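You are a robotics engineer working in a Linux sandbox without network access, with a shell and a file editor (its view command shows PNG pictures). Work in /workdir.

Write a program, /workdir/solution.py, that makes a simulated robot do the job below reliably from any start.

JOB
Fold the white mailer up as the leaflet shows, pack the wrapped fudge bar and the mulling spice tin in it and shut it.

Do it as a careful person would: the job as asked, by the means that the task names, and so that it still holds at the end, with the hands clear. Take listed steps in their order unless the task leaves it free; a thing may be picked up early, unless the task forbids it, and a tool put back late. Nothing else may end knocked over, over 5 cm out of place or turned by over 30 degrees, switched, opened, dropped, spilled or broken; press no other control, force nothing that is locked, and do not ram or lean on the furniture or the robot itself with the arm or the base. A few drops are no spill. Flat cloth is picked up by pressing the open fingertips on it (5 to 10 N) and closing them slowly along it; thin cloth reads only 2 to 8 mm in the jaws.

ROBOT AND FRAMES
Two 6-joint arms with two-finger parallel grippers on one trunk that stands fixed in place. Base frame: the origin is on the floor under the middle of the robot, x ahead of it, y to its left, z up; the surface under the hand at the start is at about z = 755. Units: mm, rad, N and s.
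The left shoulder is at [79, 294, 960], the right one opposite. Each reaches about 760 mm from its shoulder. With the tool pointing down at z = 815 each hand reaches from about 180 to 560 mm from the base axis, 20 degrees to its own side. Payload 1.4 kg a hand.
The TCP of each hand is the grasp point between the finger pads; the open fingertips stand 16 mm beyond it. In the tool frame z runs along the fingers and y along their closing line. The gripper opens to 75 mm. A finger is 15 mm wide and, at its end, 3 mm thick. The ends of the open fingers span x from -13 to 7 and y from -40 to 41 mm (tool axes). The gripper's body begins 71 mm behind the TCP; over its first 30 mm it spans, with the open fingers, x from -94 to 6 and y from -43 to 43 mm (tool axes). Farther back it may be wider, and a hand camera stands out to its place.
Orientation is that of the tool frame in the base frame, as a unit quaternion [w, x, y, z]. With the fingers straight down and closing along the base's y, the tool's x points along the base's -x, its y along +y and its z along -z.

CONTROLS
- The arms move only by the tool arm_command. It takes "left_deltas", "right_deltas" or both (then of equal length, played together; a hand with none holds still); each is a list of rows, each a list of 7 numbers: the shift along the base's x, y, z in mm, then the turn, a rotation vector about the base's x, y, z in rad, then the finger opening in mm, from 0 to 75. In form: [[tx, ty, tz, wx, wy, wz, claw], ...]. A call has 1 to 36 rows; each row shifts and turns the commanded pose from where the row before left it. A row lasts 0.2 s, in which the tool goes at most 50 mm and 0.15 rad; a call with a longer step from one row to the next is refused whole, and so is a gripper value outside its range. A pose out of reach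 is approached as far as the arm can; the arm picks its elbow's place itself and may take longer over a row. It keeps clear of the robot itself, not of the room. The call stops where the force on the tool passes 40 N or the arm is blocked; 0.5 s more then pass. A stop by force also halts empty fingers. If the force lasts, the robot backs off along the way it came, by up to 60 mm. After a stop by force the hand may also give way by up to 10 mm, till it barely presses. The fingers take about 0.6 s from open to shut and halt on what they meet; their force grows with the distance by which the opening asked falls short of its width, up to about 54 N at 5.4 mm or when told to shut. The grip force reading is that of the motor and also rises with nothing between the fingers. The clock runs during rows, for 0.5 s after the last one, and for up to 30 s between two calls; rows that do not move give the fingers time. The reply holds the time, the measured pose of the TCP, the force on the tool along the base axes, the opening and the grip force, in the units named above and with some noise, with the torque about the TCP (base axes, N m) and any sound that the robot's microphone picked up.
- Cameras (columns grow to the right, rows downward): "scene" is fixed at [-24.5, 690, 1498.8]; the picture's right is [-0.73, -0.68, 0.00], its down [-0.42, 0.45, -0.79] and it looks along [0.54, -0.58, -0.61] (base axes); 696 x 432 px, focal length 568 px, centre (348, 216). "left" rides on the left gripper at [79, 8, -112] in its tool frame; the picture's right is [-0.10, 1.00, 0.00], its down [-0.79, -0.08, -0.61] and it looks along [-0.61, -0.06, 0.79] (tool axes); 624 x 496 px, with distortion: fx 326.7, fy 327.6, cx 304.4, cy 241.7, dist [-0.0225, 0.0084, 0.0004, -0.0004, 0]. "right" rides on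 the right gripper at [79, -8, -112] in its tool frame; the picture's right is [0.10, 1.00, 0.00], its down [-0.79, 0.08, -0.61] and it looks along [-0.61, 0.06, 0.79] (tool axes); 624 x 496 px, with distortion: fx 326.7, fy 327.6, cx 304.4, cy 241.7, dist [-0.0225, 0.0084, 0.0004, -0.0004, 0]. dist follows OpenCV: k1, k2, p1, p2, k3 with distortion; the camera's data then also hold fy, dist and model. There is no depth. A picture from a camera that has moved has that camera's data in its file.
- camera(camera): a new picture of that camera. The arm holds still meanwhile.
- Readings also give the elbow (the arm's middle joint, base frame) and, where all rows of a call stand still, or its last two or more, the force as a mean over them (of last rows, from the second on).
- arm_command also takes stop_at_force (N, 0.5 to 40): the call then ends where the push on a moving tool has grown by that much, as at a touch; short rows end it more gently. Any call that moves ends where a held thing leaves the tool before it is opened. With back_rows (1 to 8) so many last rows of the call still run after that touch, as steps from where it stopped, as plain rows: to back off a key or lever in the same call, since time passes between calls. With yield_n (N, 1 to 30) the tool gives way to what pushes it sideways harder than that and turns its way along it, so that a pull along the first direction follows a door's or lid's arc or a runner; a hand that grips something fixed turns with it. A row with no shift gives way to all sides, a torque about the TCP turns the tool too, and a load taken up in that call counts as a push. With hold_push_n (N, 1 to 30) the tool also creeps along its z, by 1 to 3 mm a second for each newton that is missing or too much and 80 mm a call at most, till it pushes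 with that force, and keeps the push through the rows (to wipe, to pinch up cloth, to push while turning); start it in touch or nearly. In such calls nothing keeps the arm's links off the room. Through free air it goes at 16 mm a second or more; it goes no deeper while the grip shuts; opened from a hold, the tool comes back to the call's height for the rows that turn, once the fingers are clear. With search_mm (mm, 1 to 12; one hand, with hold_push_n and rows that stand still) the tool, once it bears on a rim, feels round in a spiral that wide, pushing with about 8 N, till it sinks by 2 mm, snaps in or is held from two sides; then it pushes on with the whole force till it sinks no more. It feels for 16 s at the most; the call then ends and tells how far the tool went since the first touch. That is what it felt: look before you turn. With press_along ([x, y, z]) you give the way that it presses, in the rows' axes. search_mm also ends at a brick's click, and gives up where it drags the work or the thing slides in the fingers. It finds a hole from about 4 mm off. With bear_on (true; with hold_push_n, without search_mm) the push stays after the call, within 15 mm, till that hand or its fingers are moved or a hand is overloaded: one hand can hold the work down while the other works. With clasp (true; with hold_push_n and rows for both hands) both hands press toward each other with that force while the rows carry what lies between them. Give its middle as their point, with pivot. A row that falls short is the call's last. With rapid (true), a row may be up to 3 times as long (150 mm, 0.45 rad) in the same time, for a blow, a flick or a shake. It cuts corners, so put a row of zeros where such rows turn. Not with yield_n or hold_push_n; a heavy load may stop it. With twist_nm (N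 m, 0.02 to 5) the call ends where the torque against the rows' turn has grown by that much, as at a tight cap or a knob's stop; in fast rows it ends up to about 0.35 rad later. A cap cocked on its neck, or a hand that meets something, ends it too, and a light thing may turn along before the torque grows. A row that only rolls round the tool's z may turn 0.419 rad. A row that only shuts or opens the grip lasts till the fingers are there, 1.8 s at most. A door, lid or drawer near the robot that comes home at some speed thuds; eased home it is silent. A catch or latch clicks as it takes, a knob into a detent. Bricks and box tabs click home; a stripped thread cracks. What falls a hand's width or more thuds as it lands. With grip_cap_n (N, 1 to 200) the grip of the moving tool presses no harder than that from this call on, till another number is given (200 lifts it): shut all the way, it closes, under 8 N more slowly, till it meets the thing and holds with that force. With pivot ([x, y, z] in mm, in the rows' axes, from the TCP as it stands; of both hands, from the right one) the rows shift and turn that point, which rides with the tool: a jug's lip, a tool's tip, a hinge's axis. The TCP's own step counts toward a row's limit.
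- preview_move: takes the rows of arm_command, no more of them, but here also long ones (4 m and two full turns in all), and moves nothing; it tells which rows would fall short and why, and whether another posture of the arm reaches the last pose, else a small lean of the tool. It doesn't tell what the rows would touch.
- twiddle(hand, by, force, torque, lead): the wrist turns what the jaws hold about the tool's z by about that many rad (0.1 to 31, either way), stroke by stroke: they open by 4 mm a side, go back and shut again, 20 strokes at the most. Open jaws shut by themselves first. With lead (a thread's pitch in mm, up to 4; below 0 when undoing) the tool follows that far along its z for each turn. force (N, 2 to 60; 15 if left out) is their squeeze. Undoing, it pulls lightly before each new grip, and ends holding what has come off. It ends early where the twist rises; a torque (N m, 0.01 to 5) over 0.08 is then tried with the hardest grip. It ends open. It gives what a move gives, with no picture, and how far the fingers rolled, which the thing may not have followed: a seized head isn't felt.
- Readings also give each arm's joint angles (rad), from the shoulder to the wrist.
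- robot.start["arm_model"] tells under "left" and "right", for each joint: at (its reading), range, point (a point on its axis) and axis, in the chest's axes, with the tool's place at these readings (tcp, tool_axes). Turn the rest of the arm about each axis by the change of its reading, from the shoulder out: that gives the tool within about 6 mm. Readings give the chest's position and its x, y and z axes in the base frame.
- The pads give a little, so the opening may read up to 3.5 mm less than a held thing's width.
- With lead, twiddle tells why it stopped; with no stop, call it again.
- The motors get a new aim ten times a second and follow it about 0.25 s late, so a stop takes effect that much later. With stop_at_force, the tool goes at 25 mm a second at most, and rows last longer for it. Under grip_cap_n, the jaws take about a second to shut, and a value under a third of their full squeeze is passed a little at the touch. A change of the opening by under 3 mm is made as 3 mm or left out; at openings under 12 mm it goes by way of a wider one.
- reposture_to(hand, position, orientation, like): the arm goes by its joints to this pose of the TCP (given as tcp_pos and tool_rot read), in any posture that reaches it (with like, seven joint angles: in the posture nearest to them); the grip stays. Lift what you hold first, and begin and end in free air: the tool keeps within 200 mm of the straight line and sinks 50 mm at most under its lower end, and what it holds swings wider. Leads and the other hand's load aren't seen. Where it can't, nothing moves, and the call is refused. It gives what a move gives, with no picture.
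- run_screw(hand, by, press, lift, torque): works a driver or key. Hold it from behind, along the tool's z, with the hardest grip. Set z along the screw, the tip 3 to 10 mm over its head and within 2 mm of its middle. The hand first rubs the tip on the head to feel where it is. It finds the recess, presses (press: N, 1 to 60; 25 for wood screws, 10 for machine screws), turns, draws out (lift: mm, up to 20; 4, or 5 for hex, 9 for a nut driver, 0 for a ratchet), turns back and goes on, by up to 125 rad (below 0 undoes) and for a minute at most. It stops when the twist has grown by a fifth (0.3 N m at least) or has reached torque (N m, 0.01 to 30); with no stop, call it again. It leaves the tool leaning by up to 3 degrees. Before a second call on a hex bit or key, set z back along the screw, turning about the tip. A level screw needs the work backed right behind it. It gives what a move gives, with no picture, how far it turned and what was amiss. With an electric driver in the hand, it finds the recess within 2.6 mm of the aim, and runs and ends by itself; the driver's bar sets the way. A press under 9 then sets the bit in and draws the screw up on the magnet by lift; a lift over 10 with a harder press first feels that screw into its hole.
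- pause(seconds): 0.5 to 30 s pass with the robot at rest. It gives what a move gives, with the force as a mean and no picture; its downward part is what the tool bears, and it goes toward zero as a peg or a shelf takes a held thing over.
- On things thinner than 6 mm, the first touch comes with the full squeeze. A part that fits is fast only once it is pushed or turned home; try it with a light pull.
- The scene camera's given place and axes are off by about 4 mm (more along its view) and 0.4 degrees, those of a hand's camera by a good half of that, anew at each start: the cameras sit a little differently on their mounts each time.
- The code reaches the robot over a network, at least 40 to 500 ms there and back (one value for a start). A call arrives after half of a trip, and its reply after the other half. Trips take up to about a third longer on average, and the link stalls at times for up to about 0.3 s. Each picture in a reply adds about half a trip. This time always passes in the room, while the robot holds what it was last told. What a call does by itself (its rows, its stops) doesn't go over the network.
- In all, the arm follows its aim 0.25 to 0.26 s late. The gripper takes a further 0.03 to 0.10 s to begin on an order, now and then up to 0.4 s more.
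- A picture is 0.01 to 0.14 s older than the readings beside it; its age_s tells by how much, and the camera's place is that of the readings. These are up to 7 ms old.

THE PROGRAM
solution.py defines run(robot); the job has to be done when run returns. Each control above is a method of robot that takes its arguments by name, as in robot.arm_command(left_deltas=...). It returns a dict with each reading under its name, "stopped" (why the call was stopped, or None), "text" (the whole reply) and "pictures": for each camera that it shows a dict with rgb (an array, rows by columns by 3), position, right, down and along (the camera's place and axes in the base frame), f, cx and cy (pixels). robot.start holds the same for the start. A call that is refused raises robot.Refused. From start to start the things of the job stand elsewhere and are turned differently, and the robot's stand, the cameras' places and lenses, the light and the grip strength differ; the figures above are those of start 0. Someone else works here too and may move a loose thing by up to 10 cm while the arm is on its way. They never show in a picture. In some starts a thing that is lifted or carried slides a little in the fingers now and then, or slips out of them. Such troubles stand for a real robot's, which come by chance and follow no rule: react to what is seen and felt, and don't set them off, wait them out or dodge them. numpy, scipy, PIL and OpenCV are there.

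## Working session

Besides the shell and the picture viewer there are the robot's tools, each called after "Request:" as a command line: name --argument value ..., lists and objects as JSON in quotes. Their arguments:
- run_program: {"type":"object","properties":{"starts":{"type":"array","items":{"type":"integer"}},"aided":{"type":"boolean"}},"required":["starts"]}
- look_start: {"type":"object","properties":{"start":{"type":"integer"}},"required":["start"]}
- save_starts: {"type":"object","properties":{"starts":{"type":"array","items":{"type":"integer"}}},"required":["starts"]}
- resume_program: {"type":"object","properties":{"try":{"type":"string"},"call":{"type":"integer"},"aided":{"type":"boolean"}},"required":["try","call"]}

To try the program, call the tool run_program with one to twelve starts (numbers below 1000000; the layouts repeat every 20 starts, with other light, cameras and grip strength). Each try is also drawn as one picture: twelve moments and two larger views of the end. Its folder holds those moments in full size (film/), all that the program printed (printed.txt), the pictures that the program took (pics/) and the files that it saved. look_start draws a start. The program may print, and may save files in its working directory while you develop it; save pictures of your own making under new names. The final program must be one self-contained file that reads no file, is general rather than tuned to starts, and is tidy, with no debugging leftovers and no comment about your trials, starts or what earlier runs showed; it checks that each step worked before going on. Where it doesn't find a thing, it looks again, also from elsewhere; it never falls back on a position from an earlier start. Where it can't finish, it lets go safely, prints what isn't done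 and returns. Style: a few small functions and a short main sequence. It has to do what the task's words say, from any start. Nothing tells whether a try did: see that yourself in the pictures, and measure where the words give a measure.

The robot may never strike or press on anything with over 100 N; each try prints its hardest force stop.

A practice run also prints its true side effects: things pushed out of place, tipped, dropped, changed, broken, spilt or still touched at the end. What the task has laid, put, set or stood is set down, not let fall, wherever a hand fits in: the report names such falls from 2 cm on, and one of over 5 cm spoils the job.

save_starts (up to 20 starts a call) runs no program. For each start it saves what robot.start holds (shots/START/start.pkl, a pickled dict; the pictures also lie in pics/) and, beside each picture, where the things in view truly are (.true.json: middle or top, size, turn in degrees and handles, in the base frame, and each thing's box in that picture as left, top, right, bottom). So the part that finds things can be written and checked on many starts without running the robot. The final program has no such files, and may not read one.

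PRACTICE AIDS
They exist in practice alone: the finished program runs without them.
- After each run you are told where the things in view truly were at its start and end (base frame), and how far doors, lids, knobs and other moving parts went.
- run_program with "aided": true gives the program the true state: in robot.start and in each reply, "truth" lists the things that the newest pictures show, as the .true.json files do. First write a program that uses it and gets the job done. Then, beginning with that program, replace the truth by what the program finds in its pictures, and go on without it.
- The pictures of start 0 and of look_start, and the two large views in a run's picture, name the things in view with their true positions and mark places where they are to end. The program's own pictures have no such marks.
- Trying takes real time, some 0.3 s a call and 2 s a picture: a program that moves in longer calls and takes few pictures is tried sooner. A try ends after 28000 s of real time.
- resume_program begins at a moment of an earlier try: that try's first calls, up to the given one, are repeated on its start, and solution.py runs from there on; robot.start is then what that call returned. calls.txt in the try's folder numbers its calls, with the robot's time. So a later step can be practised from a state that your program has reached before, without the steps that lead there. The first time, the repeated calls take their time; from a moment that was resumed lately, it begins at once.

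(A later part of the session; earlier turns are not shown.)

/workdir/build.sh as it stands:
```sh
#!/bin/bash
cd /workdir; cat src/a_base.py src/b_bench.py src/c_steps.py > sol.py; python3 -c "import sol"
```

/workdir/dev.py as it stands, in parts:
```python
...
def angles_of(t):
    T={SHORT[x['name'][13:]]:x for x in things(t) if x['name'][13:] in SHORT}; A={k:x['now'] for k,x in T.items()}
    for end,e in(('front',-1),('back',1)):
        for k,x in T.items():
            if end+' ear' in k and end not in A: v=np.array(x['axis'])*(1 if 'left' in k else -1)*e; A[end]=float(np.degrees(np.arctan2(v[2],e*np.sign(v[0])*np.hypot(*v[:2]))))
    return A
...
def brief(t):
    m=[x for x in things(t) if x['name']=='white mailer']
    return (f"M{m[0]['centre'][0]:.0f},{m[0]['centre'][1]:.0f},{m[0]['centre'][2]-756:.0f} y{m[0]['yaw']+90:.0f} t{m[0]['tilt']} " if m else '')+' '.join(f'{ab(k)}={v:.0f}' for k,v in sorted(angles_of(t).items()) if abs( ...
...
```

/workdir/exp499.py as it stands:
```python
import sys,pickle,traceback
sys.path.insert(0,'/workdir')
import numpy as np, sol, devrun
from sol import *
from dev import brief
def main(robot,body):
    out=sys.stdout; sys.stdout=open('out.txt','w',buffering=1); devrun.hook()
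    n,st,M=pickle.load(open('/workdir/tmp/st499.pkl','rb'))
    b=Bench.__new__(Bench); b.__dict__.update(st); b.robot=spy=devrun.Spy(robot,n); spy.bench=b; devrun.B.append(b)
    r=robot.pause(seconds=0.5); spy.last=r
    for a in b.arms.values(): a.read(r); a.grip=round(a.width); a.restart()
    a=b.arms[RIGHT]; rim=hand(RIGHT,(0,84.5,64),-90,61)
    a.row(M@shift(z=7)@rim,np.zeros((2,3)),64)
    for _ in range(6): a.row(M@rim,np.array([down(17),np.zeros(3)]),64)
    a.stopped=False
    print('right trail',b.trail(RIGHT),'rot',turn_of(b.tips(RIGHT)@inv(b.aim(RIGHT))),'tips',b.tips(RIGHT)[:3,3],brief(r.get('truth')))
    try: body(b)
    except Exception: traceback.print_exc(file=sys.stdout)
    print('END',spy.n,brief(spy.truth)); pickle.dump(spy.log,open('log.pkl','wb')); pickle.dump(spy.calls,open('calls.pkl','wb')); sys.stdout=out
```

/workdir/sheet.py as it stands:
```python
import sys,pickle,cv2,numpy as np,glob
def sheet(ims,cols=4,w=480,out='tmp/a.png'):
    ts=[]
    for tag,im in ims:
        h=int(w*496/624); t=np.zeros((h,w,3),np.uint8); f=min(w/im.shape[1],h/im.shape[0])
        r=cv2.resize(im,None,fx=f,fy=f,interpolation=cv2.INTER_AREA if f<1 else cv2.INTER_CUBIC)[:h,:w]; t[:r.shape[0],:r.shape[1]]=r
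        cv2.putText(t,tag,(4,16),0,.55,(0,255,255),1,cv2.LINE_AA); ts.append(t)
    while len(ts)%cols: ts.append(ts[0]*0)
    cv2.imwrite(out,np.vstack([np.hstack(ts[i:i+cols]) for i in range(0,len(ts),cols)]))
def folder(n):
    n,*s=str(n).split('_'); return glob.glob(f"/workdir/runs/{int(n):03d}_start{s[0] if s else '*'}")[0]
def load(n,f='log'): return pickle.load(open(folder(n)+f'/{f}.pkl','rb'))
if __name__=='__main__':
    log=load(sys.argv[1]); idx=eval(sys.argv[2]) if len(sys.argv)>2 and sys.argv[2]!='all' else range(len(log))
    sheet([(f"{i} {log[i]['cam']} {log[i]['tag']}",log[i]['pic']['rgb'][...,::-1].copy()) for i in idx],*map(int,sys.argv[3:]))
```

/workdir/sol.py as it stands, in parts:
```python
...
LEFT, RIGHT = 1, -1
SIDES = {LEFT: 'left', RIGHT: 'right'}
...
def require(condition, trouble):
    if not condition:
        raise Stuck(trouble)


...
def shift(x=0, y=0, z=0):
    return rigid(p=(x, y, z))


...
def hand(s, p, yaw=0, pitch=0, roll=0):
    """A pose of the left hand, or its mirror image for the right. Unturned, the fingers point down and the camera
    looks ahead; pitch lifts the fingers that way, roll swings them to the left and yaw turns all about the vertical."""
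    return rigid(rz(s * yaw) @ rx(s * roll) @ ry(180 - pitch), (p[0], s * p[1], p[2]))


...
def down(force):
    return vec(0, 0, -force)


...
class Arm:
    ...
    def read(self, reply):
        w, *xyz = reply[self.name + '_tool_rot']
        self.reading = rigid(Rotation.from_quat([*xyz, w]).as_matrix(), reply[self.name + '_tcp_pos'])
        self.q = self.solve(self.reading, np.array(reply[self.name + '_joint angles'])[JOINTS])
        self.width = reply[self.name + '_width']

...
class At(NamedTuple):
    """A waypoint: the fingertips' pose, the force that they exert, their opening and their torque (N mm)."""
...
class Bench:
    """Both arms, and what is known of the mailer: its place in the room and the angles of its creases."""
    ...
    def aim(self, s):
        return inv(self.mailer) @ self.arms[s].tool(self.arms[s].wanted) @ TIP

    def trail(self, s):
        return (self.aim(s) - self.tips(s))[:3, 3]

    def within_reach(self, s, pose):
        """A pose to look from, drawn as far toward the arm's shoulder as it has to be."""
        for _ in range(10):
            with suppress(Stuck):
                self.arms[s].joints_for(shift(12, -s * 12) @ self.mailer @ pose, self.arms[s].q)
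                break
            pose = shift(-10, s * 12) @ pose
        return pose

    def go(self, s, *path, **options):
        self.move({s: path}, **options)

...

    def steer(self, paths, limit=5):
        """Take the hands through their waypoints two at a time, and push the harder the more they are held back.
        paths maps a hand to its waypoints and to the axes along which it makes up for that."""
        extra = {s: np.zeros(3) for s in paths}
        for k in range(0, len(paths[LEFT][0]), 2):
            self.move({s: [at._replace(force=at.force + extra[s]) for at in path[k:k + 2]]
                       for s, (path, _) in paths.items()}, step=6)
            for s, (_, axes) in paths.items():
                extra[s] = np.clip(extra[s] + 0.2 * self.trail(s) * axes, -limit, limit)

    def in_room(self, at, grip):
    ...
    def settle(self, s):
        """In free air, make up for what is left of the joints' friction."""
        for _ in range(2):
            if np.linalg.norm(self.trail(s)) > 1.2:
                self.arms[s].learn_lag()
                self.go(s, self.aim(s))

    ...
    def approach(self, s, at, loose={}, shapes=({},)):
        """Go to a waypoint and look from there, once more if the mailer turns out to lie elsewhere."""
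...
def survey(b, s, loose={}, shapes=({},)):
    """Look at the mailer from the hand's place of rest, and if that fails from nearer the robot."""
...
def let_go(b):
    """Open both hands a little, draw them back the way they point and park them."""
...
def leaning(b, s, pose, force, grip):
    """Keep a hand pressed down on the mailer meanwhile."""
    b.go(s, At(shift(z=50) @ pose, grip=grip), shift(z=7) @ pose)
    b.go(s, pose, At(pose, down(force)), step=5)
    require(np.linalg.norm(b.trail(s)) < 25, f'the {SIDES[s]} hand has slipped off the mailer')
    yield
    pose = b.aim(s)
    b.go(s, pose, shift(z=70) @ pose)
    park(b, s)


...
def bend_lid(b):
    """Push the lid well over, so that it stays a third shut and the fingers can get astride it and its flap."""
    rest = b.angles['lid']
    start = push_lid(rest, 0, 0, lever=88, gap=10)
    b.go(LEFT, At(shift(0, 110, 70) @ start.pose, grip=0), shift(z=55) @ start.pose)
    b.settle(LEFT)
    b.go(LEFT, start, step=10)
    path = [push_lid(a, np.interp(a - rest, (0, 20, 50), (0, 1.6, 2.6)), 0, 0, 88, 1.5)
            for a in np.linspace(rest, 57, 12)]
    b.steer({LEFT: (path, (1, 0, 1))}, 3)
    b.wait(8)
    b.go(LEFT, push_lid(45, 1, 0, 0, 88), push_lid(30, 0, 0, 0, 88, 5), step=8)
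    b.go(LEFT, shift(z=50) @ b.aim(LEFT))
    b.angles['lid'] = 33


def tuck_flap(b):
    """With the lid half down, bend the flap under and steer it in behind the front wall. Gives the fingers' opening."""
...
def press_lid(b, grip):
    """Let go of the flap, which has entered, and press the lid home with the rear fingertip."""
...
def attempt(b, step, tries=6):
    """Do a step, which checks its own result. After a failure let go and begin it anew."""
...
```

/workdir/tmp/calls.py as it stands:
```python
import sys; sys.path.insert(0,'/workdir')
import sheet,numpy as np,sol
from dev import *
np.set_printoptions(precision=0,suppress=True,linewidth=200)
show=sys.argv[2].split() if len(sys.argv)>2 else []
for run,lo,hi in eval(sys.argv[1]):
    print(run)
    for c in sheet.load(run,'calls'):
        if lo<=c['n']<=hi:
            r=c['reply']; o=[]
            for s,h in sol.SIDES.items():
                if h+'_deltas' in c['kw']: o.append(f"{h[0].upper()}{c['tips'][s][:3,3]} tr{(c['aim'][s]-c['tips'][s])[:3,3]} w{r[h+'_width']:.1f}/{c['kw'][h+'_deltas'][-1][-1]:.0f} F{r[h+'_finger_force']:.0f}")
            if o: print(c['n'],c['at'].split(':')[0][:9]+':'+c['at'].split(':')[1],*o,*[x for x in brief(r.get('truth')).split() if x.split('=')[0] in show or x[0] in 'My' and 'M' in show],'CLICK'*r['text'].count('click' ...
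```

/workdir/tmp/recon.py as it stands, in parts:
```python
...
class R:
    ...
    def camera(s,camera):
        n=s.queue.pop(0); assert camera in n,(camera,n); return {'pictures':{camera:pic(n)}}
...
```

View /workdir/tmp/b.png

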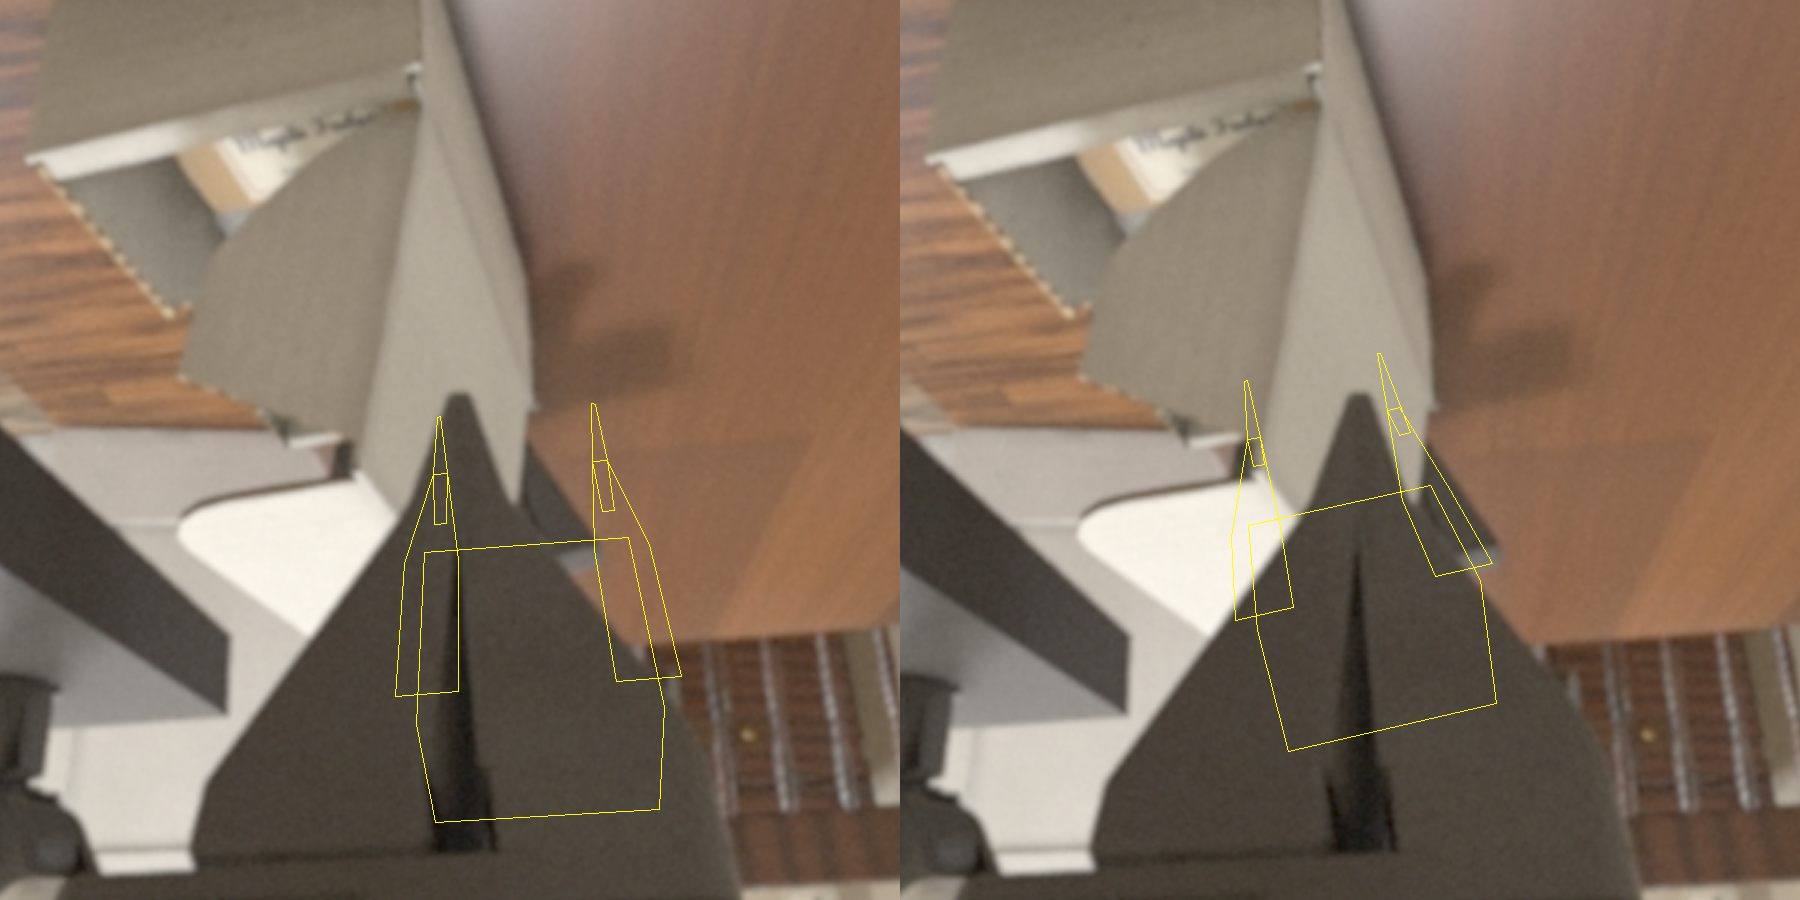

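```bash
cd /workdir; python3 - <<'E'
import re
p='src/b_bench.py'; s=open(p).read()
old='''                       for s, (path, _) in paths.items()}, step=6)
            for s, (_, axes) in paths.items():
'''
new='''                       for s, (path, _) in paths.items()}, step=6)
            self.check_hold(RIGHT)
            for s, (_, axes) in paths.items():
'''
assert old in s; s=s.replace(old,new)
old='''    def within_reach(self, s, pose):'''
new='''    def check_hold(self, s):
        require(np.linalg.norm(self.trail(s)) < 25, f'the {SIDES[s]} hand has slipped off the mailer')

'''+old
s=s.replace(old,new); open(p,'w').write(s)
p='src/c_steps.py'; s=open(p).read()
old='''    require(np.linalg.norm(b.trail(s)) < 25, f'the {SIDES[s]} hand has slipped off the mailer')
'''
assert old in s; s=s.replace(old,'    b.check_hold(s)\n'); open(p,'w').write(s)
E
./build.sh
cat > tmp/bl3.py <<'E'
import sys,glob; sys.path.insert(0,'/workdir')
import sheet,numpy as np,sol,collections
R=collections.defaultdict(list)
for d in sorted(sum([glob.glob(f'runs/{int(r):03d}_start*') for r in sys.argv[1:]],[])):
    run=str(int(d[5:8]))+'_'+d.split('start')[-1]
    try: cs=sheet.load(run,'calls')
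    except Exception: continue
    m=collections.defaultdict(float)
    for c in cs:
        f=(c['at'] or '').split(':')[0]
        if f in('bend_flap','bend_lid','tuck_flap','press_lid') and 'aim' in c: m[f]=max(m[f],np.linalg.norm((c['aim'][-1]-c['tips'][-1])[:3,3]))
    for f,v in m.items(): R[f].append(round(v))
for f,v in R.items(): print(f,v)
E
python3 tmp/bl3.py 68 69 70 71 72
cat > solution.py <<'E'
import sys
sys.path.insert(0,'/workdir')
import exp499,devrun,sol
from sol import *
Y=80.5
def body(b):
    p=b.aim(RIGHT); b.go(RIGHT,p,shift(z=70)@p)
    rim = hand(RIGHT, (0, Y, 64), -90, 61)
    loose = {'lid': (-12, 92), 'flap': (50, 120)}
    b.approach(RIGHT, hand(RIGHT, (0, 105, 94), -90, 52))
    b.go(RIGHT, shift(0, -8, 30) @ rim)
    b.settle(RIGHT)
    try:
        with leaning(b, RIGHT, rim, 17, 64):
            print('trail',b.trail(RIGHT)); b.robot.camera(camera='right')
            survey(b, LEFT, loose)
            bend_lid(b)
            print('trail',b.trail(RIGHT)); b.robot.camera(camera='right')
            survey(b, LEFT, {**loose, 'lid': (-12, 65)})
            press_lid(b, tuck_flap(b))
            print('trail',b.trail(RIGHT)); b.robot.camera(camera='right')
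    except Stuck as e: print('Trouble',e); let_go(b)
    b.robot.camera(camera='left')
def run(robot): exp499.main(robot,body)
E
```

```text
bend_flap [4, 5, 3, 6, 6, 9, 4, 5, 5, 5, 6, 5, 4, 4, 6, 7, 4, 4, 3, 8, 4, 5, 3, 5, 5, 5]
bend_lid [5, 4, 6, 4, 5, 7, 6, 3, 4, 6, 4, 7, 3, 4, 5, 88, 88, 4, 4, 5, 5, 4, 5, 5, 3, 4]
tuck_flap [6, 86, 12, 4, 86, 7, 16, 5, 5, 11, 10, 7, 46, 7, 5, 89, 73, 4, 4, 5, 5, 4, 4, 5, 3, 3]
press_lid [4, 4, 5, 5, 4, 4, 5, 3, 3]
```

Request:
resume_program --try "076_start213" --call 499 --aided true

```text
start 213: the program ran to its end; ended at 1099 s after 48 calls; force stops 0; side effects: none; picture: runs/079_start213/film.png
truly, at the start (base frame, mm): white mailer middle [425.0, 30.0, 756.0], turned -90.0 degrees; wrapped fudge bar middle [556.0, 348.0, 764.0], turned -9.0 degrees; white mailer inside top [429.0, 30.0, 758.0], turned -90.0 degrees; mulling spice tin middle [565.0, -311.0, 764.0], turned -96.0 degrees; white mailer left front ear middle [342.0, 139.0, 756.0], turned to -0.0 degrees (shut 90.0, open 0.0); white mailer right front ear middle [342.0, -79.0, 756.0], turned to -0.0 degrees (shut 90.0, open 0.0); white mailer right wall top middle [425.0, -123.0, 756.0], turned to 0.0 degrees (shut 90.0, open 0.0); white mailer right inner wall middle [425.0, -156.0, 756.0], turned to 0.0 degrees (shut 90.0, open 0.0); white mailer right outer wall middle [425.0, -89.0, 756.0], turned to -0.0 degrees (shut 90.0, open 0.0); white mailer left outer wall middle [425.0, 149.0, 756.0], turned to -0.0 degrees (shut 90.0, open 0.0); white mailer front wall middle [341.0, 30.0, 756.0], turned to 0.0 degrees (shut 90.0, open 0.0); white mailer left wall top middle [425.0, 183.0, 756.0], turned to 0.0 degrees (shut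 90.0, open 0.0); white mailer left inner wall middle [425.0, 216.0, 756.0], turned to 0.0 degrees (shut 90.0, open 0.0); white mailer right back ear middle [508.0, -79.0, 756.0], turned to 0.0 degrees (shut 90.0, open 0.0); white mailer left back ear middle [508.0, 139.0, 756.0], turned to 0.0 degrees (shut 90.0, open 0.0); white mailer back wall middle [510.0, 30.0, 756.0], turned to -0.0 degrees (shut 90.0, open 0.0)
truly, at the end (base frame, mm): white mailer middle [399.0, 3.0, 757.0], turned -88.0 degrees; wrapped fudge bar middle [401.0, 35.0, 767.0], turned 2.0 degrees; white mailer inside top [403.0, 4.0, 758.0], turned -88.0 degrees; mulling spice tin middle [403.0, -27.0, 767.0], turned -178.0 degrees; white mailer left lid wing middle [402.0, 80.0, 850.0], turned to 92.9 degrees (shut 90.0, open 0.0); white mailer right lid wing middle [409.0, -73.0, 850.0], turned to 91.3 degrees (shut 90.0, open 0.0); white mailer left wall top middle [396.0, 89.0, 818.0], turned to 80.3 degrees (shut 90.0, open 0.0); white mailer right wall top middle [403.0, -82.0, 817.0], turned to 95.0 degrees (shut 90.0, open 0.0); white mailer tuck flap middle [372.0, 2.0, 896.0], turned to 79.6 degrees (shut 90.0, open 0.0); white mailer lid middle [425.0, 5.0, 862.0], turned to 32.2 degrees (shut 90.0, open 0.0); white mailer left outer wall middle [395.0, 92.0, 787.0], turned to 89.6 degrees (shut 90.0, open 0.0); white mailer right outer wall middle [403.0, -85.0, 787.0], turned to 89.6 degrees (shut 90.0, open 0.0); white mailer left inner wall middle [396.0, 85.0, 789.0], turned to 98.9 degrees (shut 90.0, open 0.0); white mailer right front ear middle [373.0, -83.0, 786.0], turned to 89.5 degrees (shut 90.0, open 0.0); white mailer right inner wall middle [403.0, -78.0, 787.0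], turned to 85.2 degrees (shut 90.0, open 0.0); white mailer left front ear middle [365.0, 87.0, 786.0], turned to 89.5 degrees (shut 90.0, open 0.0)
truly, parts that move: white mailer left front ear turns from 90 (shut) to 0 (open) degrees: -0 at the start, -0 to 89.5 on the way, 89.5 at the end; white mailer right front ear turns from 90 (shut) to 0 (open) degrees: -0 at the start, -0 to 90 on the way, 89.5 at the end; white mailer right wall top turns from 90 (shut) to 0 (open) degrees: 0 at the start, 0 to 95.3 on the way, 95 at the end; white mailer right inner wall turns from 90 (shut) to 0 (open) degrees: 0 at the start, 0 to 98.4 on the way, 85.2 at the end; white mailer right outer wall turns from 90 (shut) to 0 (open) degrees: -0 at the start, -0 to 90.2 on the way, 89.6 at the end; white mailer left outer wall turns from 90 (shut) to 0 (open) degrees: -0 at the start, -0 to 89.6 on the way, 89.6 at the end; white mailer front wall turns from 90 (shut) to 0 (open) degrees: 0 at the start, 0 to 89.6 on the way, 89.6 at the end; white mailer left wall top turns from 90 (shut) to 0 (open) degrees: 0 at the start, 0 to 80.3 on the way, 80.3 at the end
```

```bash
cd /workdir; cat runs/079_start213/out.txt | cut -c1-200; python3 tmp/calls.py "[('79_213',500,560)]" "RI RT lid M" | cut -c1-150; python3 - <<'E'
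import sheet,cv2
L=sheet.load('79_213','log')
ims=[(f"{k} {l['cam']}",l['pic']['rgb'][...,::-1].copy()) for k,l in enumerate(L) if l['cam']=='right']
sheet.sheet(ims,3,620,'tmp/b.png')
E
```

```text
right trail [4. 4. 6.] rot [-1.  2. -1.] tips [ -5. -89.  58.] M397,-1,0 y0 t0 back=90 flap=80 front=89 LO=90 LT=80 LW=93 lid=-1 RFE=90 RI=98 RO=90 RT=81 RW=91
 #0 502 None R 0.80 0.80 M381,-3,-1 d-1,0 err-16,-3,-1 h0
trail [4. 1. 5.]
 #2 510 None L 0.80 0.79 0.78 0.79 M383,-1,-0 d2,1 err-14,-1,-0 h2 lid=-1/-1 flap=79/80
trail [5. 1. 6.]
 #4 526 None L 0.69 0.69 0.64 0.70 M382,-2,-1 d-1,-1 err-15,-2,-1 h0 lid=30/28 flap=78/80 RW!89/107 RT!82/95 RI!98/85
trail [6. 1. 6.]
END 546 M399,3,1 y2 t0 flap=80 front=90 LI=99 LO=90 LT=80 LW=93 lid=32 RFE=90 RI=85 RO=90 RT=95 RW=91
79_213Traceback (most recent call last):
  File "/workdir/tmp/calls.py", line 13, in <module>
    if o: print(c['n'],c['at'].split(':')[0][:9]+':'+c['at'].split(':')[1],*o,*[x for x in brief(r.get('truth')).split() if x.split('=')[0] in show or x[0] in 'My' and 'M' in show],'CLICK'*r['text'].count('click'),'STOP' if r['stopped'] else '')
                       ^^^^^^^^^^^^^
AttributeError: 'NoneType' object has no attribute 'split'
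```

View /workdir/tmp/b.png

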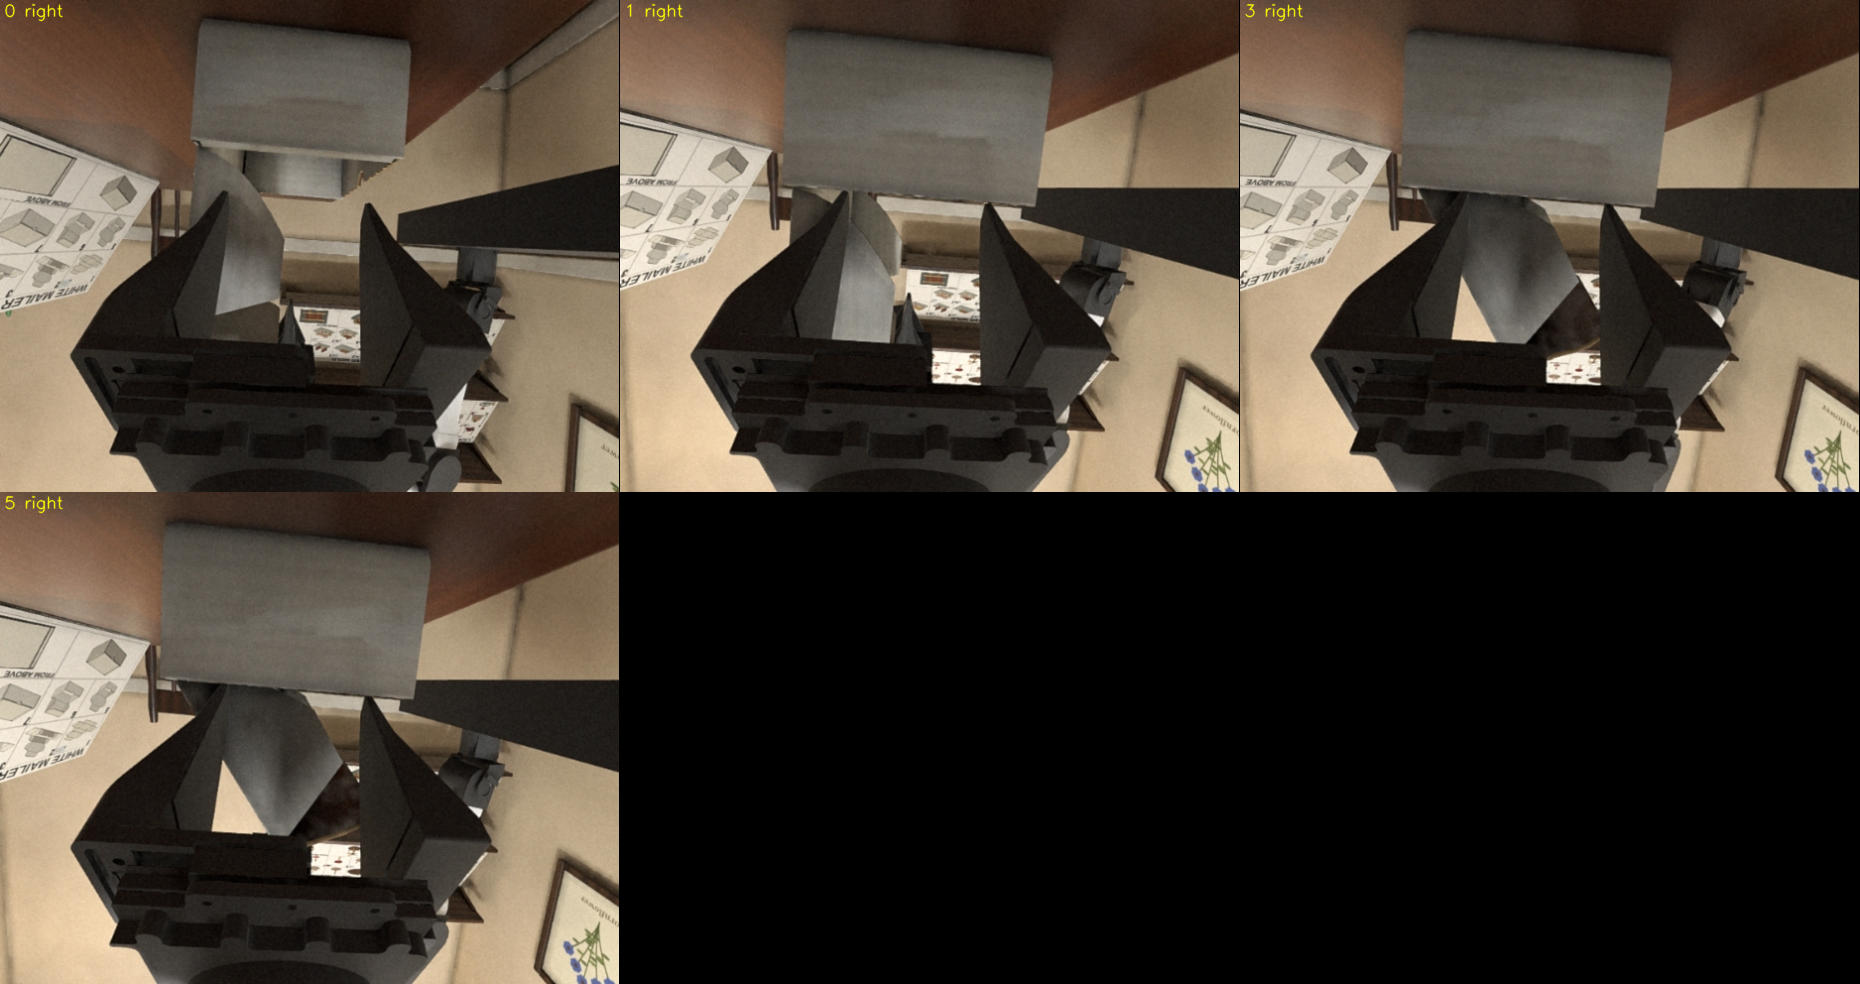

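```bash
cd /workdir; cat > tmp/bl4.py <<'E'
import sys,glob; sys.path.insert(0,'/workdir')
import sheet,numpy as np,sol
from dev import *
np.set_printoptions(precision=1,suppress=True,linewidth=220)
for d in sorted(sum([glob.glob(f'runs/{int(r):03d}_start*') for r in sys.argv[1:]],[])):
    run=str(int(d[5:8]))+'_'+d.split('start')[-1]
    try: cs=sheet.load(run,'calls')
    except Exception: continue
    for k,c in enumerate(cs):
        if c['at'] and c['at'].startswith('leaning') and 'right_deltas' in c['kw'] and c['push'][-1][0][2]<-12 and abs(c['aim'][-1][2,3]-64)<3:
            p=cs[k-1]; W=[];T=[];lid=[]
            for e in cs[k+1:]:
                if 'right_deltas' in e['kw']: break
                A=angles_of(e['reply'].get('truth')); W.append(A.get('right wing',np.nan)); T.append(A.get('right top',np.nan)); lid.append(A.get('lid',np.nan))
            if not W: W=T=lid=[np.nan]
            print(run,'before',p['tips'][-1][:3,3],'tips',c['tips'][-1][:3,3],f'RW {W[0]:.0f}..{np.nanmax(W):.0f} RT {np.nanmin(T):.0f}..{np.nanmax(T):.0f} lid {np.nanmax(lid):.0f}')
E
python3 tmp/bl4.py 69 70 71 72 79 2>/dev/null; sed -i "s/if o: print(c\['n'\],c\['at'\].split(':')\[0\]\[:9\]+':'+c\['at'\].split(':')\[1\]/if o: print(c['n'],c['at']/" tmp/calls.py;  python3 tmp/calls.py "[('79_213',500,560)]" "RI RT lid RW M" | cut -c1-150
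```

```text
69_150 before [ -0.9 -87.3  70.2] tips [ -1.2 -89.2  62.6] RW 91..91 RT 82..82 lid 91
69_160 before [ -2.9 -85.4  68.8] tips [ -4.  -86.   62.6] RW 96..107 RT 83..83 lid 86
69_160 before [ -4.9 -86.5  69.6] tips [ -7.6 -90.2  60. ] RW 89..89 RT 83..83 lid 92
69_165 before [  2.2 -85.9  72.6] tips [  2.5 -89.6  61.9] RW 91..91 RT 81..81 lid 91
69_167 before [ -0.5 -85.5  70.6] tips [ -1.4 -87.3  62.8] RW 95..105 RT 84..84 lid 86
69_167 before [  0.1 -85.5  70.9] tips [ -2.2 -88.   61.9] RW 93..93 RT 84..84 lid 86
69_167 before [  0.1 -85.4  72.5] tips [ -3.9 -88.6  61.9] RW 89..89 RT 84..84 lid 86
69_167 before [ -1.2 -84.5  72.5] tips [ -3.  -88.8  61.9] RW 90..90 RT 84..85 lid 86
69_169 before [ -1.7 -84.8  68.6] tips [ -1.5 -88.   62.5] RW 96..102 RT 83..84 lid 91
69_172 before [  0.2 -85.9  70.3] tips [ -2.9 -88.   62.1] RW 96..101 RT 83..83 lid 91
69_173 before [  1.  -85.1  68.9] tips [ -3.  -87.9  59.1] RW 90..90 RT 81..81 lid 91
69_175 before [  1.2 -84.8  73.7] tips [ -46.8 -125.2   13.6] RW 91..91 RT 81..81 lid 12
69_175 before [  0.4 -83.7  71.2] tips [ -2.5 -86.7  62. ] RW 91..91 RT 81..81 lid 91
70_160 before [ -0.9 -84.3  70.1] tips [ -2.3 -86.9  61.9] RW 91..91 RT 82..82 lid 91
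70_167 before [  1.6 -84.7  72.5] tips [  0.4 -88.2  62.1] RW 92..92 RT 81..81 lid 91
70_175 before [  2.9 -85.3  72.5] tips [ -1.3 -87.3  60.5] RW 90..90 RT 84..85 lid 91
70_178 before [ -0.6 -85.   73.9] tips [ -0.8 -88.6  61. ] RW 92..92 RT 81..81 lid 91
70_181 before [ -1.5 -85.1  70.4] tips [ -2.  -86.6  61.8] RW 89..89 RT 81..81 lid 91
70_183 before [  0.4 -84.   70.2] tips [  0.2 -88.5  61.2] RW 92..92 RT 82..82 lid 91
70_184 before [ -1.9 -82.9  72.4] tips [ -3.5 -86.4  61.9] RW 91..91 RT 81..82 lid 91
70_190 before [ -0.3 -83.3  71.5] tips [  0.6 -86.8  62.2] RW 93..93 RT 82..82 lid 91
70_194 before [ -0.8 -83.8  70. ] tips [  0.4 -87.5  62. ] RW 93..93 RT 84..84 lid 91
79_213 before [  1.  -80.7  70.6] tips [ -4.3 -81.4  58.9] RW 98..148 RT 91..95 lid 59
79_213
500 None R[ -1. -86. 133.] tr[1. 1. 1.] w63.6/64 F0 M397,0,0 y0 lid=-1 RI=98 RT=81 RW=91  
501 None R[  -1. -106.   92.] tr[1. 1. 2.] w63.6/64 F0 M397,0,0 y0 lid=-1 RI=98 RT=81 RW=91  
503 None R[ -1. -90.  92.] tr[1. 1. 2.] w63.6/64 F0 M397,0,0 y0 lid=-1 RI=98 RT=81 RW=91  
504 None R[ -2. -88.  91.] tr[ 2. -0.  3.] w63.6/64 F0 M397,0,0 y0 lid=-1 RI=98 RT=81 RW=91  
505 None R[  1. -88.  95.] tr[-1. -1. -1.] w63.6/64 F0 M397,0,0 y0 lid=-1 RI=98 RT=81 RW=91  
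506 leaning:844 R[  1. -81.  71.] tr[-1.  0.  0.] w63.6/64 F0 M397,0,0 y0 lid=-1 RI=98 RT=81 RW=94  
507 leaning:845 R[ -4. -81.  59.] tr[4. 1. 5.] w63.5/64 F0 M397,0,0 y0 lid=-1 RI=90 RT=90 RW=98  
509 None L[-12. 150. 188.] tr[ 2. -0.  2.] w0.0/0 F41 M397,0,0 y0 lid=-1 RI=90 RT=91 RW=98  
511 bend_lid:1474 L[ 66.   1. 200.] tr[ 3. -1.  5.] w0.0/0 F40 M397,0,0 y0 lid=-1 RI=88 RT=92 RW=97  
512 bend_lid:1475 L[ 69.  -0. 209.] tr[-0.  0. -4.] w0.0/0 F41 M397,0,0 y0 lid=-1 RI=88 RT=93 RW=97  
513 bend_lid:1475 L[ 69.  -0. 203.] tr[-1.  0.  2.] w0.0/0 F40 M397,0,0 y0 lid=-1 RI=87 RT=93 RW=97  
514 bend_lid:1476 L[ 68.  -2. 149.] tr[1. 2. 1.] w0.0/0 F40 M397,0,0 y0 lid=-1 RI=87 RT=94 RW=97  
515 bend_lid:1479 L[ 52.  -1. 150.] tr[-0.  1.  1.] w0.0/0 F41 M397,0,0 y0 lid=4 RI=86 RT=94 RW=100  
516 bend_lid:1479 L[ 39.  -1. 148.] tr[-3.  1.  0.] w0.0/0 F40 M397,0,0 y0 lid=10 RI=86 RT=94 RW=102  
517 bend_lid:1479 L[ 26.  -2. 145.] tr[-5.  2. -2.] w0.0/0 F40 M397,0,0 y0 lid=19 RI=86 RT=95 RW=104  
518 bend_lid:1479 L[  3.  -1. 135.] tr[4. 1. 1.] w0.0/0 F40 M397,0,0 y0 lid=35 RI=86 RT=95 RW=112  
519 bend_lid:1479 L[ -6.  -1. 127.] tr[-0.  1. -1.] w0.0/0 F40 M397,0,0 y0 lid=43 RI=86 RT=95 RW=120  
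520 bend_lid:1479 L[-13.  -1. 119.] tr[-4.  1. -5.] w0.0/0 F40 M397,0,0 y0 lid=51 RI=86 RT=95 RW=134  
522 bend_lid:1481 L[ 18.   0. 145.] tr[-1. -0. -3.] w0.0/0 F40 M397,0,0 y0 lid=28 RI=85 RT=95 RW=107  
523 bend_lid:1482 L[ 18.   0. 195.] tr[-1. -0. -3.] w0.0/0 F41 M397,0,0 y0 lid=28 RI=85 RT=95 RW=107  
525 None L[ -9. 150. 190.] tr[-1.  0. -0.] w0.0/0 F40 M397,0,0 y0 lid=28 RI=85 RT=95 RW=107  
527 tuck_flap:1490 L[-11.  -3. 181.] tr[-2.  3. -2.] w73.9/74 F0 M397,0,0 y0 lid=28 RI=85 RT=95 RW=106  
528 tuck_flap:1491 L[-12.   1. 179.] tr[-1. -1.  0.] w73.9/74 F0 M397,0,0 y0 lid=28 RI=85 RT=95 RW=106  
529 tuck_flap:1491 L[-13.  -1. 179.] tr[0. 1. 0.] w73.9/74 F0 M397,0,0 y0 lid=28 RI=85 RT=95 RW=106  
530 tuck_flap:1492 L[-27.  -0. 120.] tr[-4.  0. -4.] w74.1/74 F0 M397,0,0 y0 lid=40 RI=85 RT=95 RW=114  
531 tuck_flap:1496 L[-22.  -1. 120.] tr[-1.  1. -4.] w57.2/57 F0 M396,0,0 y0 lid=43 RI=85 RT=95 RW=118  
532 tuck_flap:1496 L[-18.  -0. 112.] tr[-1.  0.  1.] w49.6/50 F0 M396,0,0 y0 lid=46 RI=85 RT=95 RW=122  
533 tuck_flap:1496 L[-14.   2. 110.] tr[-3. -2.  0.] w44.8/44 F2 M396,0,0 y0 lid=45 RI=85 RT=95 RW=121  
534 tuck_flap:1496 L[-12.   2. 108.] tr[-1. -2.  0.] w37.6/38 F4 M396,0,0 y0 lid=47 RI=85 RT=95 RW=121  
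535 tuck_flap:1496 L[-15.   1. 104.] tr[-2. -1. -2.] w37.0/38 F2 M396,0,0 y0 lid=50 RI=85 RT=95 RW=127  
536 tuck_flap:1496 L[-17.  -0.  98.] tr[-4.  0. -5.] w37.2/38 F2 M396,0,0 y0 lid=53 RI=85 RT=95 RW=134  
537 tuck_flap:1496 L[-19.  -1.  92.] tr[-5.  1. -7.] w37.2/38 F2 M396,0,0 y0 lid=56 RI=85 RT=95 RW=143  
538 tuck_flap:1496 L[-20.  -1.  89.] tr[-5.  1. -8.] w37.4/38 F3 M396,0,0 y0 lid=58 RI=85 RT=95 RW=148  
539 press_lid:1503 L[-21.  -3.  90.] tr[-21.   3. -24.] w57.2/57 F1 M396,0,0 y0 lid=59 RI=85 RT=95 RW=147  
541 press_lid:1505 L[-28.  -0. 118.] tr[-15.   0.  -3.] w57.2/57 F0 M396,0,0 y0 lid=46 RI=85 RT=95 RW=118  
542 press_lid:1506 L[-11. 150. 190.] tr[ 1.  0. -0.] w0.0/0 F41 M396,0,0 y0 lid=33 RI=85 RT=95 RW=108  
544 leaning:849 R[ -3. -79. 135.] tr[ 2. -2. -1.] w63.6/64 F0 M399,3,1 y2 lid=32 RI=85 RT=95 RW=91  
545 leaning:850 R[ -11. -149.  187.] tr[ 1. -1.  3.] w0.0/0 F45 M399,3,1 y2 lid=32 RI=85 RT=95 RW=91  
```

```bash
cd /workdir; python3 - <<'E'
p='src/b_bench.py'; s=open(p).read()
s=s.replace("def steer(self, paths, limit=5):","def steer(self, paths, limit=5, holder=None):")
old='''        paths maps a hand to its waypoints and to the axes along which it makes up for that."""
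'''
new='''        paths maps a hand to its waypoints and to the axes along which it makes up for that.
        It stops if the holder, a hand that leans on the mailer, slips off."""
'''
assert old in s; s=s.replace(old,new)
s=s.replace("            self.check_hold(RIGHT)\n","            if holder:\n                self.check_hold(holder)\n")
open(p,'w').write(s)
p='src/c_steps.py'; s=open(p).read()
old="b.steer({LEFT: (path, (1, 0, 1))}, 3)"; assert old in s
s=s.replace(old,"b.steer({LEFT: (path, (1, 0, 1))}, 3, holder=RIGHT)"); open(p,'w').write(s)
E
./build.sh; diff sol.py runs/076_start213/solution.py; grep -n "^LEFT" sol.py
cat > solution.py <<'E'
import sys
sys.path.insert(0,'/workdir')
import exp499,devrun,sol
from sol import *
def body(b):
    check=Bench.check_hold; n=[0]
    def check2(b,s):
        check(b,s); n[0]+=1
        if n[0]==2:
            a=b.aim(RIGHT); b.go(RIGHT,At(shift(y=-14)@a,down(17))); print('induced',b.trail(RIGHT),devrun.brief(b.robot.truth))
    Bench.check_hold=check2
    try: bend_lid(b)
    except Stuck as e: print('Trouble',e,devrun.brief(b.robot.truth)); let_go(b)
    print(attempt(b,shut_lid))
def run(robot): exp499.main(robot,body)
E
```

```text
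633,635d632
<     def check_hold(self, s):
<         require(np.linalg.norm(self.trail(s)) < 25, f'the {SIDES[s]} hand has slipped off the mailer')
< 
659c656
<     def steer(self, paths, limit=5, holder=None):
---
>     def steer(self, paths, limit=5):
661,662c658
<         paths maps a hand to its waypoints and to the axes along which it makes up for that.
<         It stops if the holder, a hand that leans on the mailer, slips off."""
---
>         paths maps a hand to its waypoints and to the axes along which it makes up for that."""
667,668d662
<             if holder:
<                 self.check_hold(holder)
848c842
<     b.check_hold(s)
---
>     require(np.linalg.norm(b.trail(s)) < 25, f'the {SIDES[s]} hand has slipped off the mailer')
1481c1475
<     b.steer({LEFT: (path, (1, 0, 1))}, 3, holder=RIGHT)
---
>     b.steer({LEFT: (path, (1, 0, 1))}, 3)
18:LEFT, RIGHT = 1, -1
```

Request:
resume_program --try "076_start213" --call 499 --aided true

```text
start 213: the program ran to its end; ended at 1225 s after 115 calls; force stops 0; side effects: none; picture: runs/080_start213/film.png
truly, at the start (base frame, mm): white mailer middle [425.0, 30.0, 756.0], turned -90.0 degrees; wrapped fudge bar middle [556.0, 348.0, 764.0], turned -9.0 degrees; white mailer inside top [429.0, 30.0, 758.0], turned -90.0 degrees; mulling spice tin middle [565.0, -311.0, 764.0], turned -96.0 degrees; white mailer left front ear middle [342.0, 139.0, 756.0], turned to -0.0 degrees (shut 90.0, open 0.0); white mailer right front ear middle [342.0, -79.0, 756.0], turned to -0.0 degrees (shut 90.0, open 0.0); white mailer right wall top middle [425.0, -123.0, 756.0], turned to 0.0 degrees (shut 90.0, open 0.0); white mailer right inner wall middle [425.0, -156.0, 756.0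], turned to 0.0 degrees (shut 90.0, open 0.0); white mailer right outer wall middle [425.0, -89.0, 756.0], turned to -0.0 degrees (shut 90.0, open 0.0); white mailer left outer wall middle [425.0, 149.0, 756.0], turned to -0.0 degrees (shut 90.0, open 0.0); white mailer front wall middle [341.0, 30.0, 756.0], turned to 0.0 degrees (shut 90.0, open 0.0); white mailer left wall top middle [425.0, 183.0, 756.0], turned to 0.0 degrees (shut 90.0, open 0.0); white mailer left inner wall middle [425.0, 216.0, 756.0], turned to 0.0 degrees (shut 90.0, open 0.0); white mailer right back ear middle [508.0, -79.0, 756.0], turned to 0.0 degrees (shut 90.0, open 0.0); white mailer left back ear middle [508.0, 139.0, 756.0], turned to 0.0 degrees (shut 90.0, open 0.0); white mailer back wall middle [510.0, 30.0, 756.0], turned to -0.0 degrees (shut 90.0, open 0.0)
truly, at the end (base frame, mm): white mailer middle [294.0, 1.0, 756.0], turned -84.0 degrees; white mailer right wall top middle [303.0, -83.0, 818.0], turned to 80.8 degrees (shut 90.0, open 0.0); white mailer left wall top middle [286.0, 86.0, 818.0], turned to 80.3 degrees (shut 90.0, open 0.0); white mailer right lid wing middle [303.0, -75.0, 793.0], turned to 90.8 degrees (shut 90.0, open 0.0); white mailer right outer wall middle [304.0, -87.0, 787.0], turned to 89.6 degrees (shut 90.0, open 0.0); white mailer left lid wing middle [287.0, 77.0, 793.0], turned to 92.7 degrees (shut 90.0, open 0.0); white mailer left outer wall middle [285.0, 90.0, 787.0], turned to 89.6 degrees (shut 90.0, open 0.0); white mailer right inner wall middle [303.0, -79.0, 789.0], turned to 98.4 degrees (shut 90.0, open 0.0); white mailer left inner wall middle [286.0, 82.0, 789.0], turned to 99.0 degrees (shut 90.0, open 0.0); white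 mailer lid middle [295.0, 2.0, 815.0], turned to 91.2 degrees (shut 90.0, open 0.0); white mailer tuck flap middle [243.0, -4.0, 786.0], turned to 88.4 degrees (shut 90.0, open 0.0); white mailer front wall middle [240.0, -4.0, 787.0], turned to 89.2 degrees (shut 90.0, open 0.0); white mailer back wall middle [348.0, 7.0, 787.0], turned to 91.2 degrees (shut 90.0, open 0.0)
truly, parts that move: white mailer left front ear turns from 90 (shut) to 0 (open) degrees: -0 at the start, -0 to 89.5 on the way, 89.5 at the end; white mailer right front ear turns from 90 (shut) to 0 (open) degrees: -0 at the start, -0 to 90 on the way, 89.8 at the end; white mailer right wall top turns from 90 (shut) to 0 (open) degrees: 0 at the start, 0 to 80.8 on the way, 80.8 at the end; white mailer right inner wall turns from 90 (shut) to 0 (open) degrees: 0 at the start, 0 to 98.5 on the way, 98.4 at the end; white mailer right outer wall turns from 90 (shut) to 0 (open) degrees: -0 at the start, -0 to 90.4 on the way, 89.6 at the end; white mailer left outer wall turns from 90 (shut) to 0 (open) degrees: -0 at the start, -0 to 89.6 on the way, 89.6 at the end; white mailer front wall turns from 90 (shut) to 0 (open) degrees: 0 at the start, 0 to 89.7 on the way, 89.2 at the end; white mailer left wall top turns from 90 (shut) to 0 (open) degrees: 0 at the start, 0 to 80.3 on the way, 80.3 at the end
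```

```bash
cd /workdir; cat runs/080_start213/out.txt | cut -c1-200;  python3 tmp/calls.py "[('80_213',500,520)]" "RI RT lid RW M" | cut -c1-150
```

```text
right trail [4. 4. 6.] rot [-1.  2. -1.] tips [ -5. -89.  58.] M397,-1,0 y0 t0 back=90 flap=80 front=89 LO=90 LT=80 LW=93 lid=-1 RFE=90 RI=98 RO=90 RT=81 RW=91
induced [39. 33. 46.] M385,-1,1 y1 t0 back=91 flap=80 front=89 LI=99 LT=80 LW=93 lid=6 RFE=90 RI=98 RO=90 RT=81 RW=91
Trouble the right hand has slipped off the mailer M371,-2,1 y2 t0 back=91 flap=80 front=89 LI=99 LT=80 LW=93 lid=8 RFE=90 RI=98 RO=90 RT=81 RW=91
 #0 515 shut_lid:1515 L 0.23 0.21 0.18 0.27 0.68 0.66 0.64 0.57 M343,-0,4 d-39,2 err-15,1,1 h1 lid=2/2 flap=79/80
 #1 517 shut_lid:1515 L 0.71 0.72 0.70 0.72 0.72 0.71 0.73 0.72 M344,-1,2 d1,-1 err-14,-0,-1 h0 lid=5/2 flap=77/80
 #2 520 shut_lid:1518 R 0.78 0.78 M343,-3,2 d-1,-2 err-15,-2,-1 h-0
 #3 526 shut_lid:1522 L 0.69 0.68 0.68 0.69 M342,-4,3 d-0,-1 err-16,-3,-0 h2 lid=3/2 flap=78/80
Trouble: the right hand has slipped off the mailer
 #4 541 shut_lid:1515 L 0.13 0.17 0.12 0.17 0.24 0.32 0.25 0.32 0.68 0.66 0.70 0.66 M287,-2,4 d-55,4 err-14,-0,-1 h1 lid=5/2 flap=77/79
 #5 543 shut_lid:1515 L 0.69 0.69 0.68 0.69 0.69 0.69 0.69 0.69 M287,-2,4 d-0,1 err-14,0,-1 h0 lid=5/2 flap=77/79
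 #6 546 shut_lid:1518 R 0.80 0.81 M285,-4,5 d-2,-2 err-16,-2,-0 h-1
 #7 553 shut_lid:1522 L 0.68 0.68 0.69 0.68 M288,-2,4 d2,1 err-13,-0,-1 h-0 lid=5/2 flap=77/79
Trouble: the right hand has slipped off the mailer
 #8 566 shut_lid:1515 L 0.69 0.67 0.68 0.68 0.68 0.68 0.68 0.68 M282,1,6 d-5,3 err-13,1,-0 h-0 lid=4/0 flap=77/79
 #9 569 shut_lid:1518 R 0.82 M279,-2,6 d-4,-2 err-16,-2,0 h-1
 #10 576 shut_lid:1522 L 0.69 0.69 0.69 0.69 M281,-0,6 d2,1 err-14,-0,-0 h-0 lid=3/0 flap=78/79
 #11 591 shut_lid:1525 L 0.64 0.64 0.62 0.61 0.62 0.61 M280,-3,6 d-1,-2 err-14,-3,-0 h-0 lid=33/31 flap=77/79
 #12 611 shut_lid:1529 L 0.78 0.77 0.49 0.67 0.78 0.77 0.48 0.67 M279,2,6 d-0,5 err-15,1,-0 h1 lid=89/91
 #13 613 shut_lid:1529 R 0.90 0.91 0.57 0.81 M279,1,6 d-0,-1 err-15,0,-0 h0 lid=86/91
True
END 613 M294,1,0 y6 t0 back=91 flap=88 front=89 LI=99 LO=90 LT=80 LW=93 lid=91 RI=98 RO=90 RT=81 RW=91
80_213
500 bend_lid:1476 L[ 68.  -2. 204.] tr[1. 2. 1.] w0.0/0 F40 M397,-1,0 y0 lid=-1 RI=98 RT=81 RW=91  
501 bend_lid:1477 L[ 68.  -1. 206.] tr[ 1.  1. -1.] w0.0/0 F41 M397,-1,0 y0 lid=-1 RI=98 RT=81 RW=91  
502 bend_lid:1477 L[ 68.   2. 200.] tr[ 1. -2.  5.] w0.0/0 F41 M397,-1,0 y0 lid=-1 RI=98 RT=81 RW=91  
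503 bend_lid:1478 L[ 68.   4. 146.] tr[ 1. -4.  4.] w0.0/0 F41 M397,-1,0 y0 lid=-1 RI=98 RT=81 RW=91  
504 bend_lid:1481 L[ 50.   3. 146.] tr[ 2. -3.  4.] w0.0/0 F40 M397,-1,0 y0 lid=5 RI=98 RT=81 RW=91  
505 bend_lid:1481 L[ 38.   3. 146.] tr[-3. -3.  3.] w0.0/0 F41 M396,-1,0 y0 lid=10 RI=98 RT=81 RW=91  
506 bend_lid:1481 R[ -40. -132.   18.] tr[39. 33. 46.] w63.6/64 F0 M385,-1,1 y1 lid=6 RI=98 RT=81 RW=91  
507 bend_lid:1481 L[ 19.   2. 144.] tr[ 2. -2. -1.] w0.0/0 F41 M371,-2,1 y2 lid=8 RI=98 RT=81 RW=91  
508 let_go:786 L[ 22.   4. 144.] tr[-3. -2.  1.] w12.0/12 F0 M361,-2,0 y2 lid=5 RI=98 RT=81 RW=91  
509 let_go:787 L[ 19.  36. 206.] tr[ 0. -4.  2.] w12.0/12 F0 M358,-1,0 y3 lid=2 RI=98 RT=81 RW=91  
510 let_go:789 L[-10. 154. 188.] tr[-0. -4.  2.] w0.0/0 F45 M358,-1,0 y3 lid=2 RI=98 RT=81 RW=91  
511 let_go:786 R[ -41. -136.   14.] tr[ 0.  1. -0.] w74.7/75 F0 M358,-1,0 y3 lid=2 RI=98 RT=81 RW=91  
512 let_go:787 R[ -34. -188.   61.] tr[-2.  0. -1.] w74.7/75 F0 M358,-1,0 y3 lid=2 RI=98 RT=81 RW=91  
513 let_go:789 R[ -10. -151.  188.] tr[-0.  1.  2.] w0.0/0 F45 M358,-1,0 y3 lid=2 RI=98 RT=81 RW=91  
514 shut_lid:1515 L[-10. 154. 188.] tr[ 0. -4.  2.] w0.0/0 F45 M358,-1,0 y3 lid=2 RI=98 RT=81 RW=91  
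516 shut_lid:1515 L[ -9. 153. 189.] tr[-1. -3.  1.] w0.0/0 F45 M358,-1,0 y3 lid=2 RI=98 RT=81 RW=91  
518 shut_lid:1517 R[  -0. -144.  113.] tr[ 0. -0.  1.] w63.8/64 F0 M358,-1,0 y3 lid=2 RI=98 RT=81 RW=91  
519 shut_lid:1518 R[  -2. -105.   88.] tr[ 2. -0.  6.] w63.8/64 F0 M358,-1,0 y3 lid=2 RI=98 RT=81 RW=91  
```

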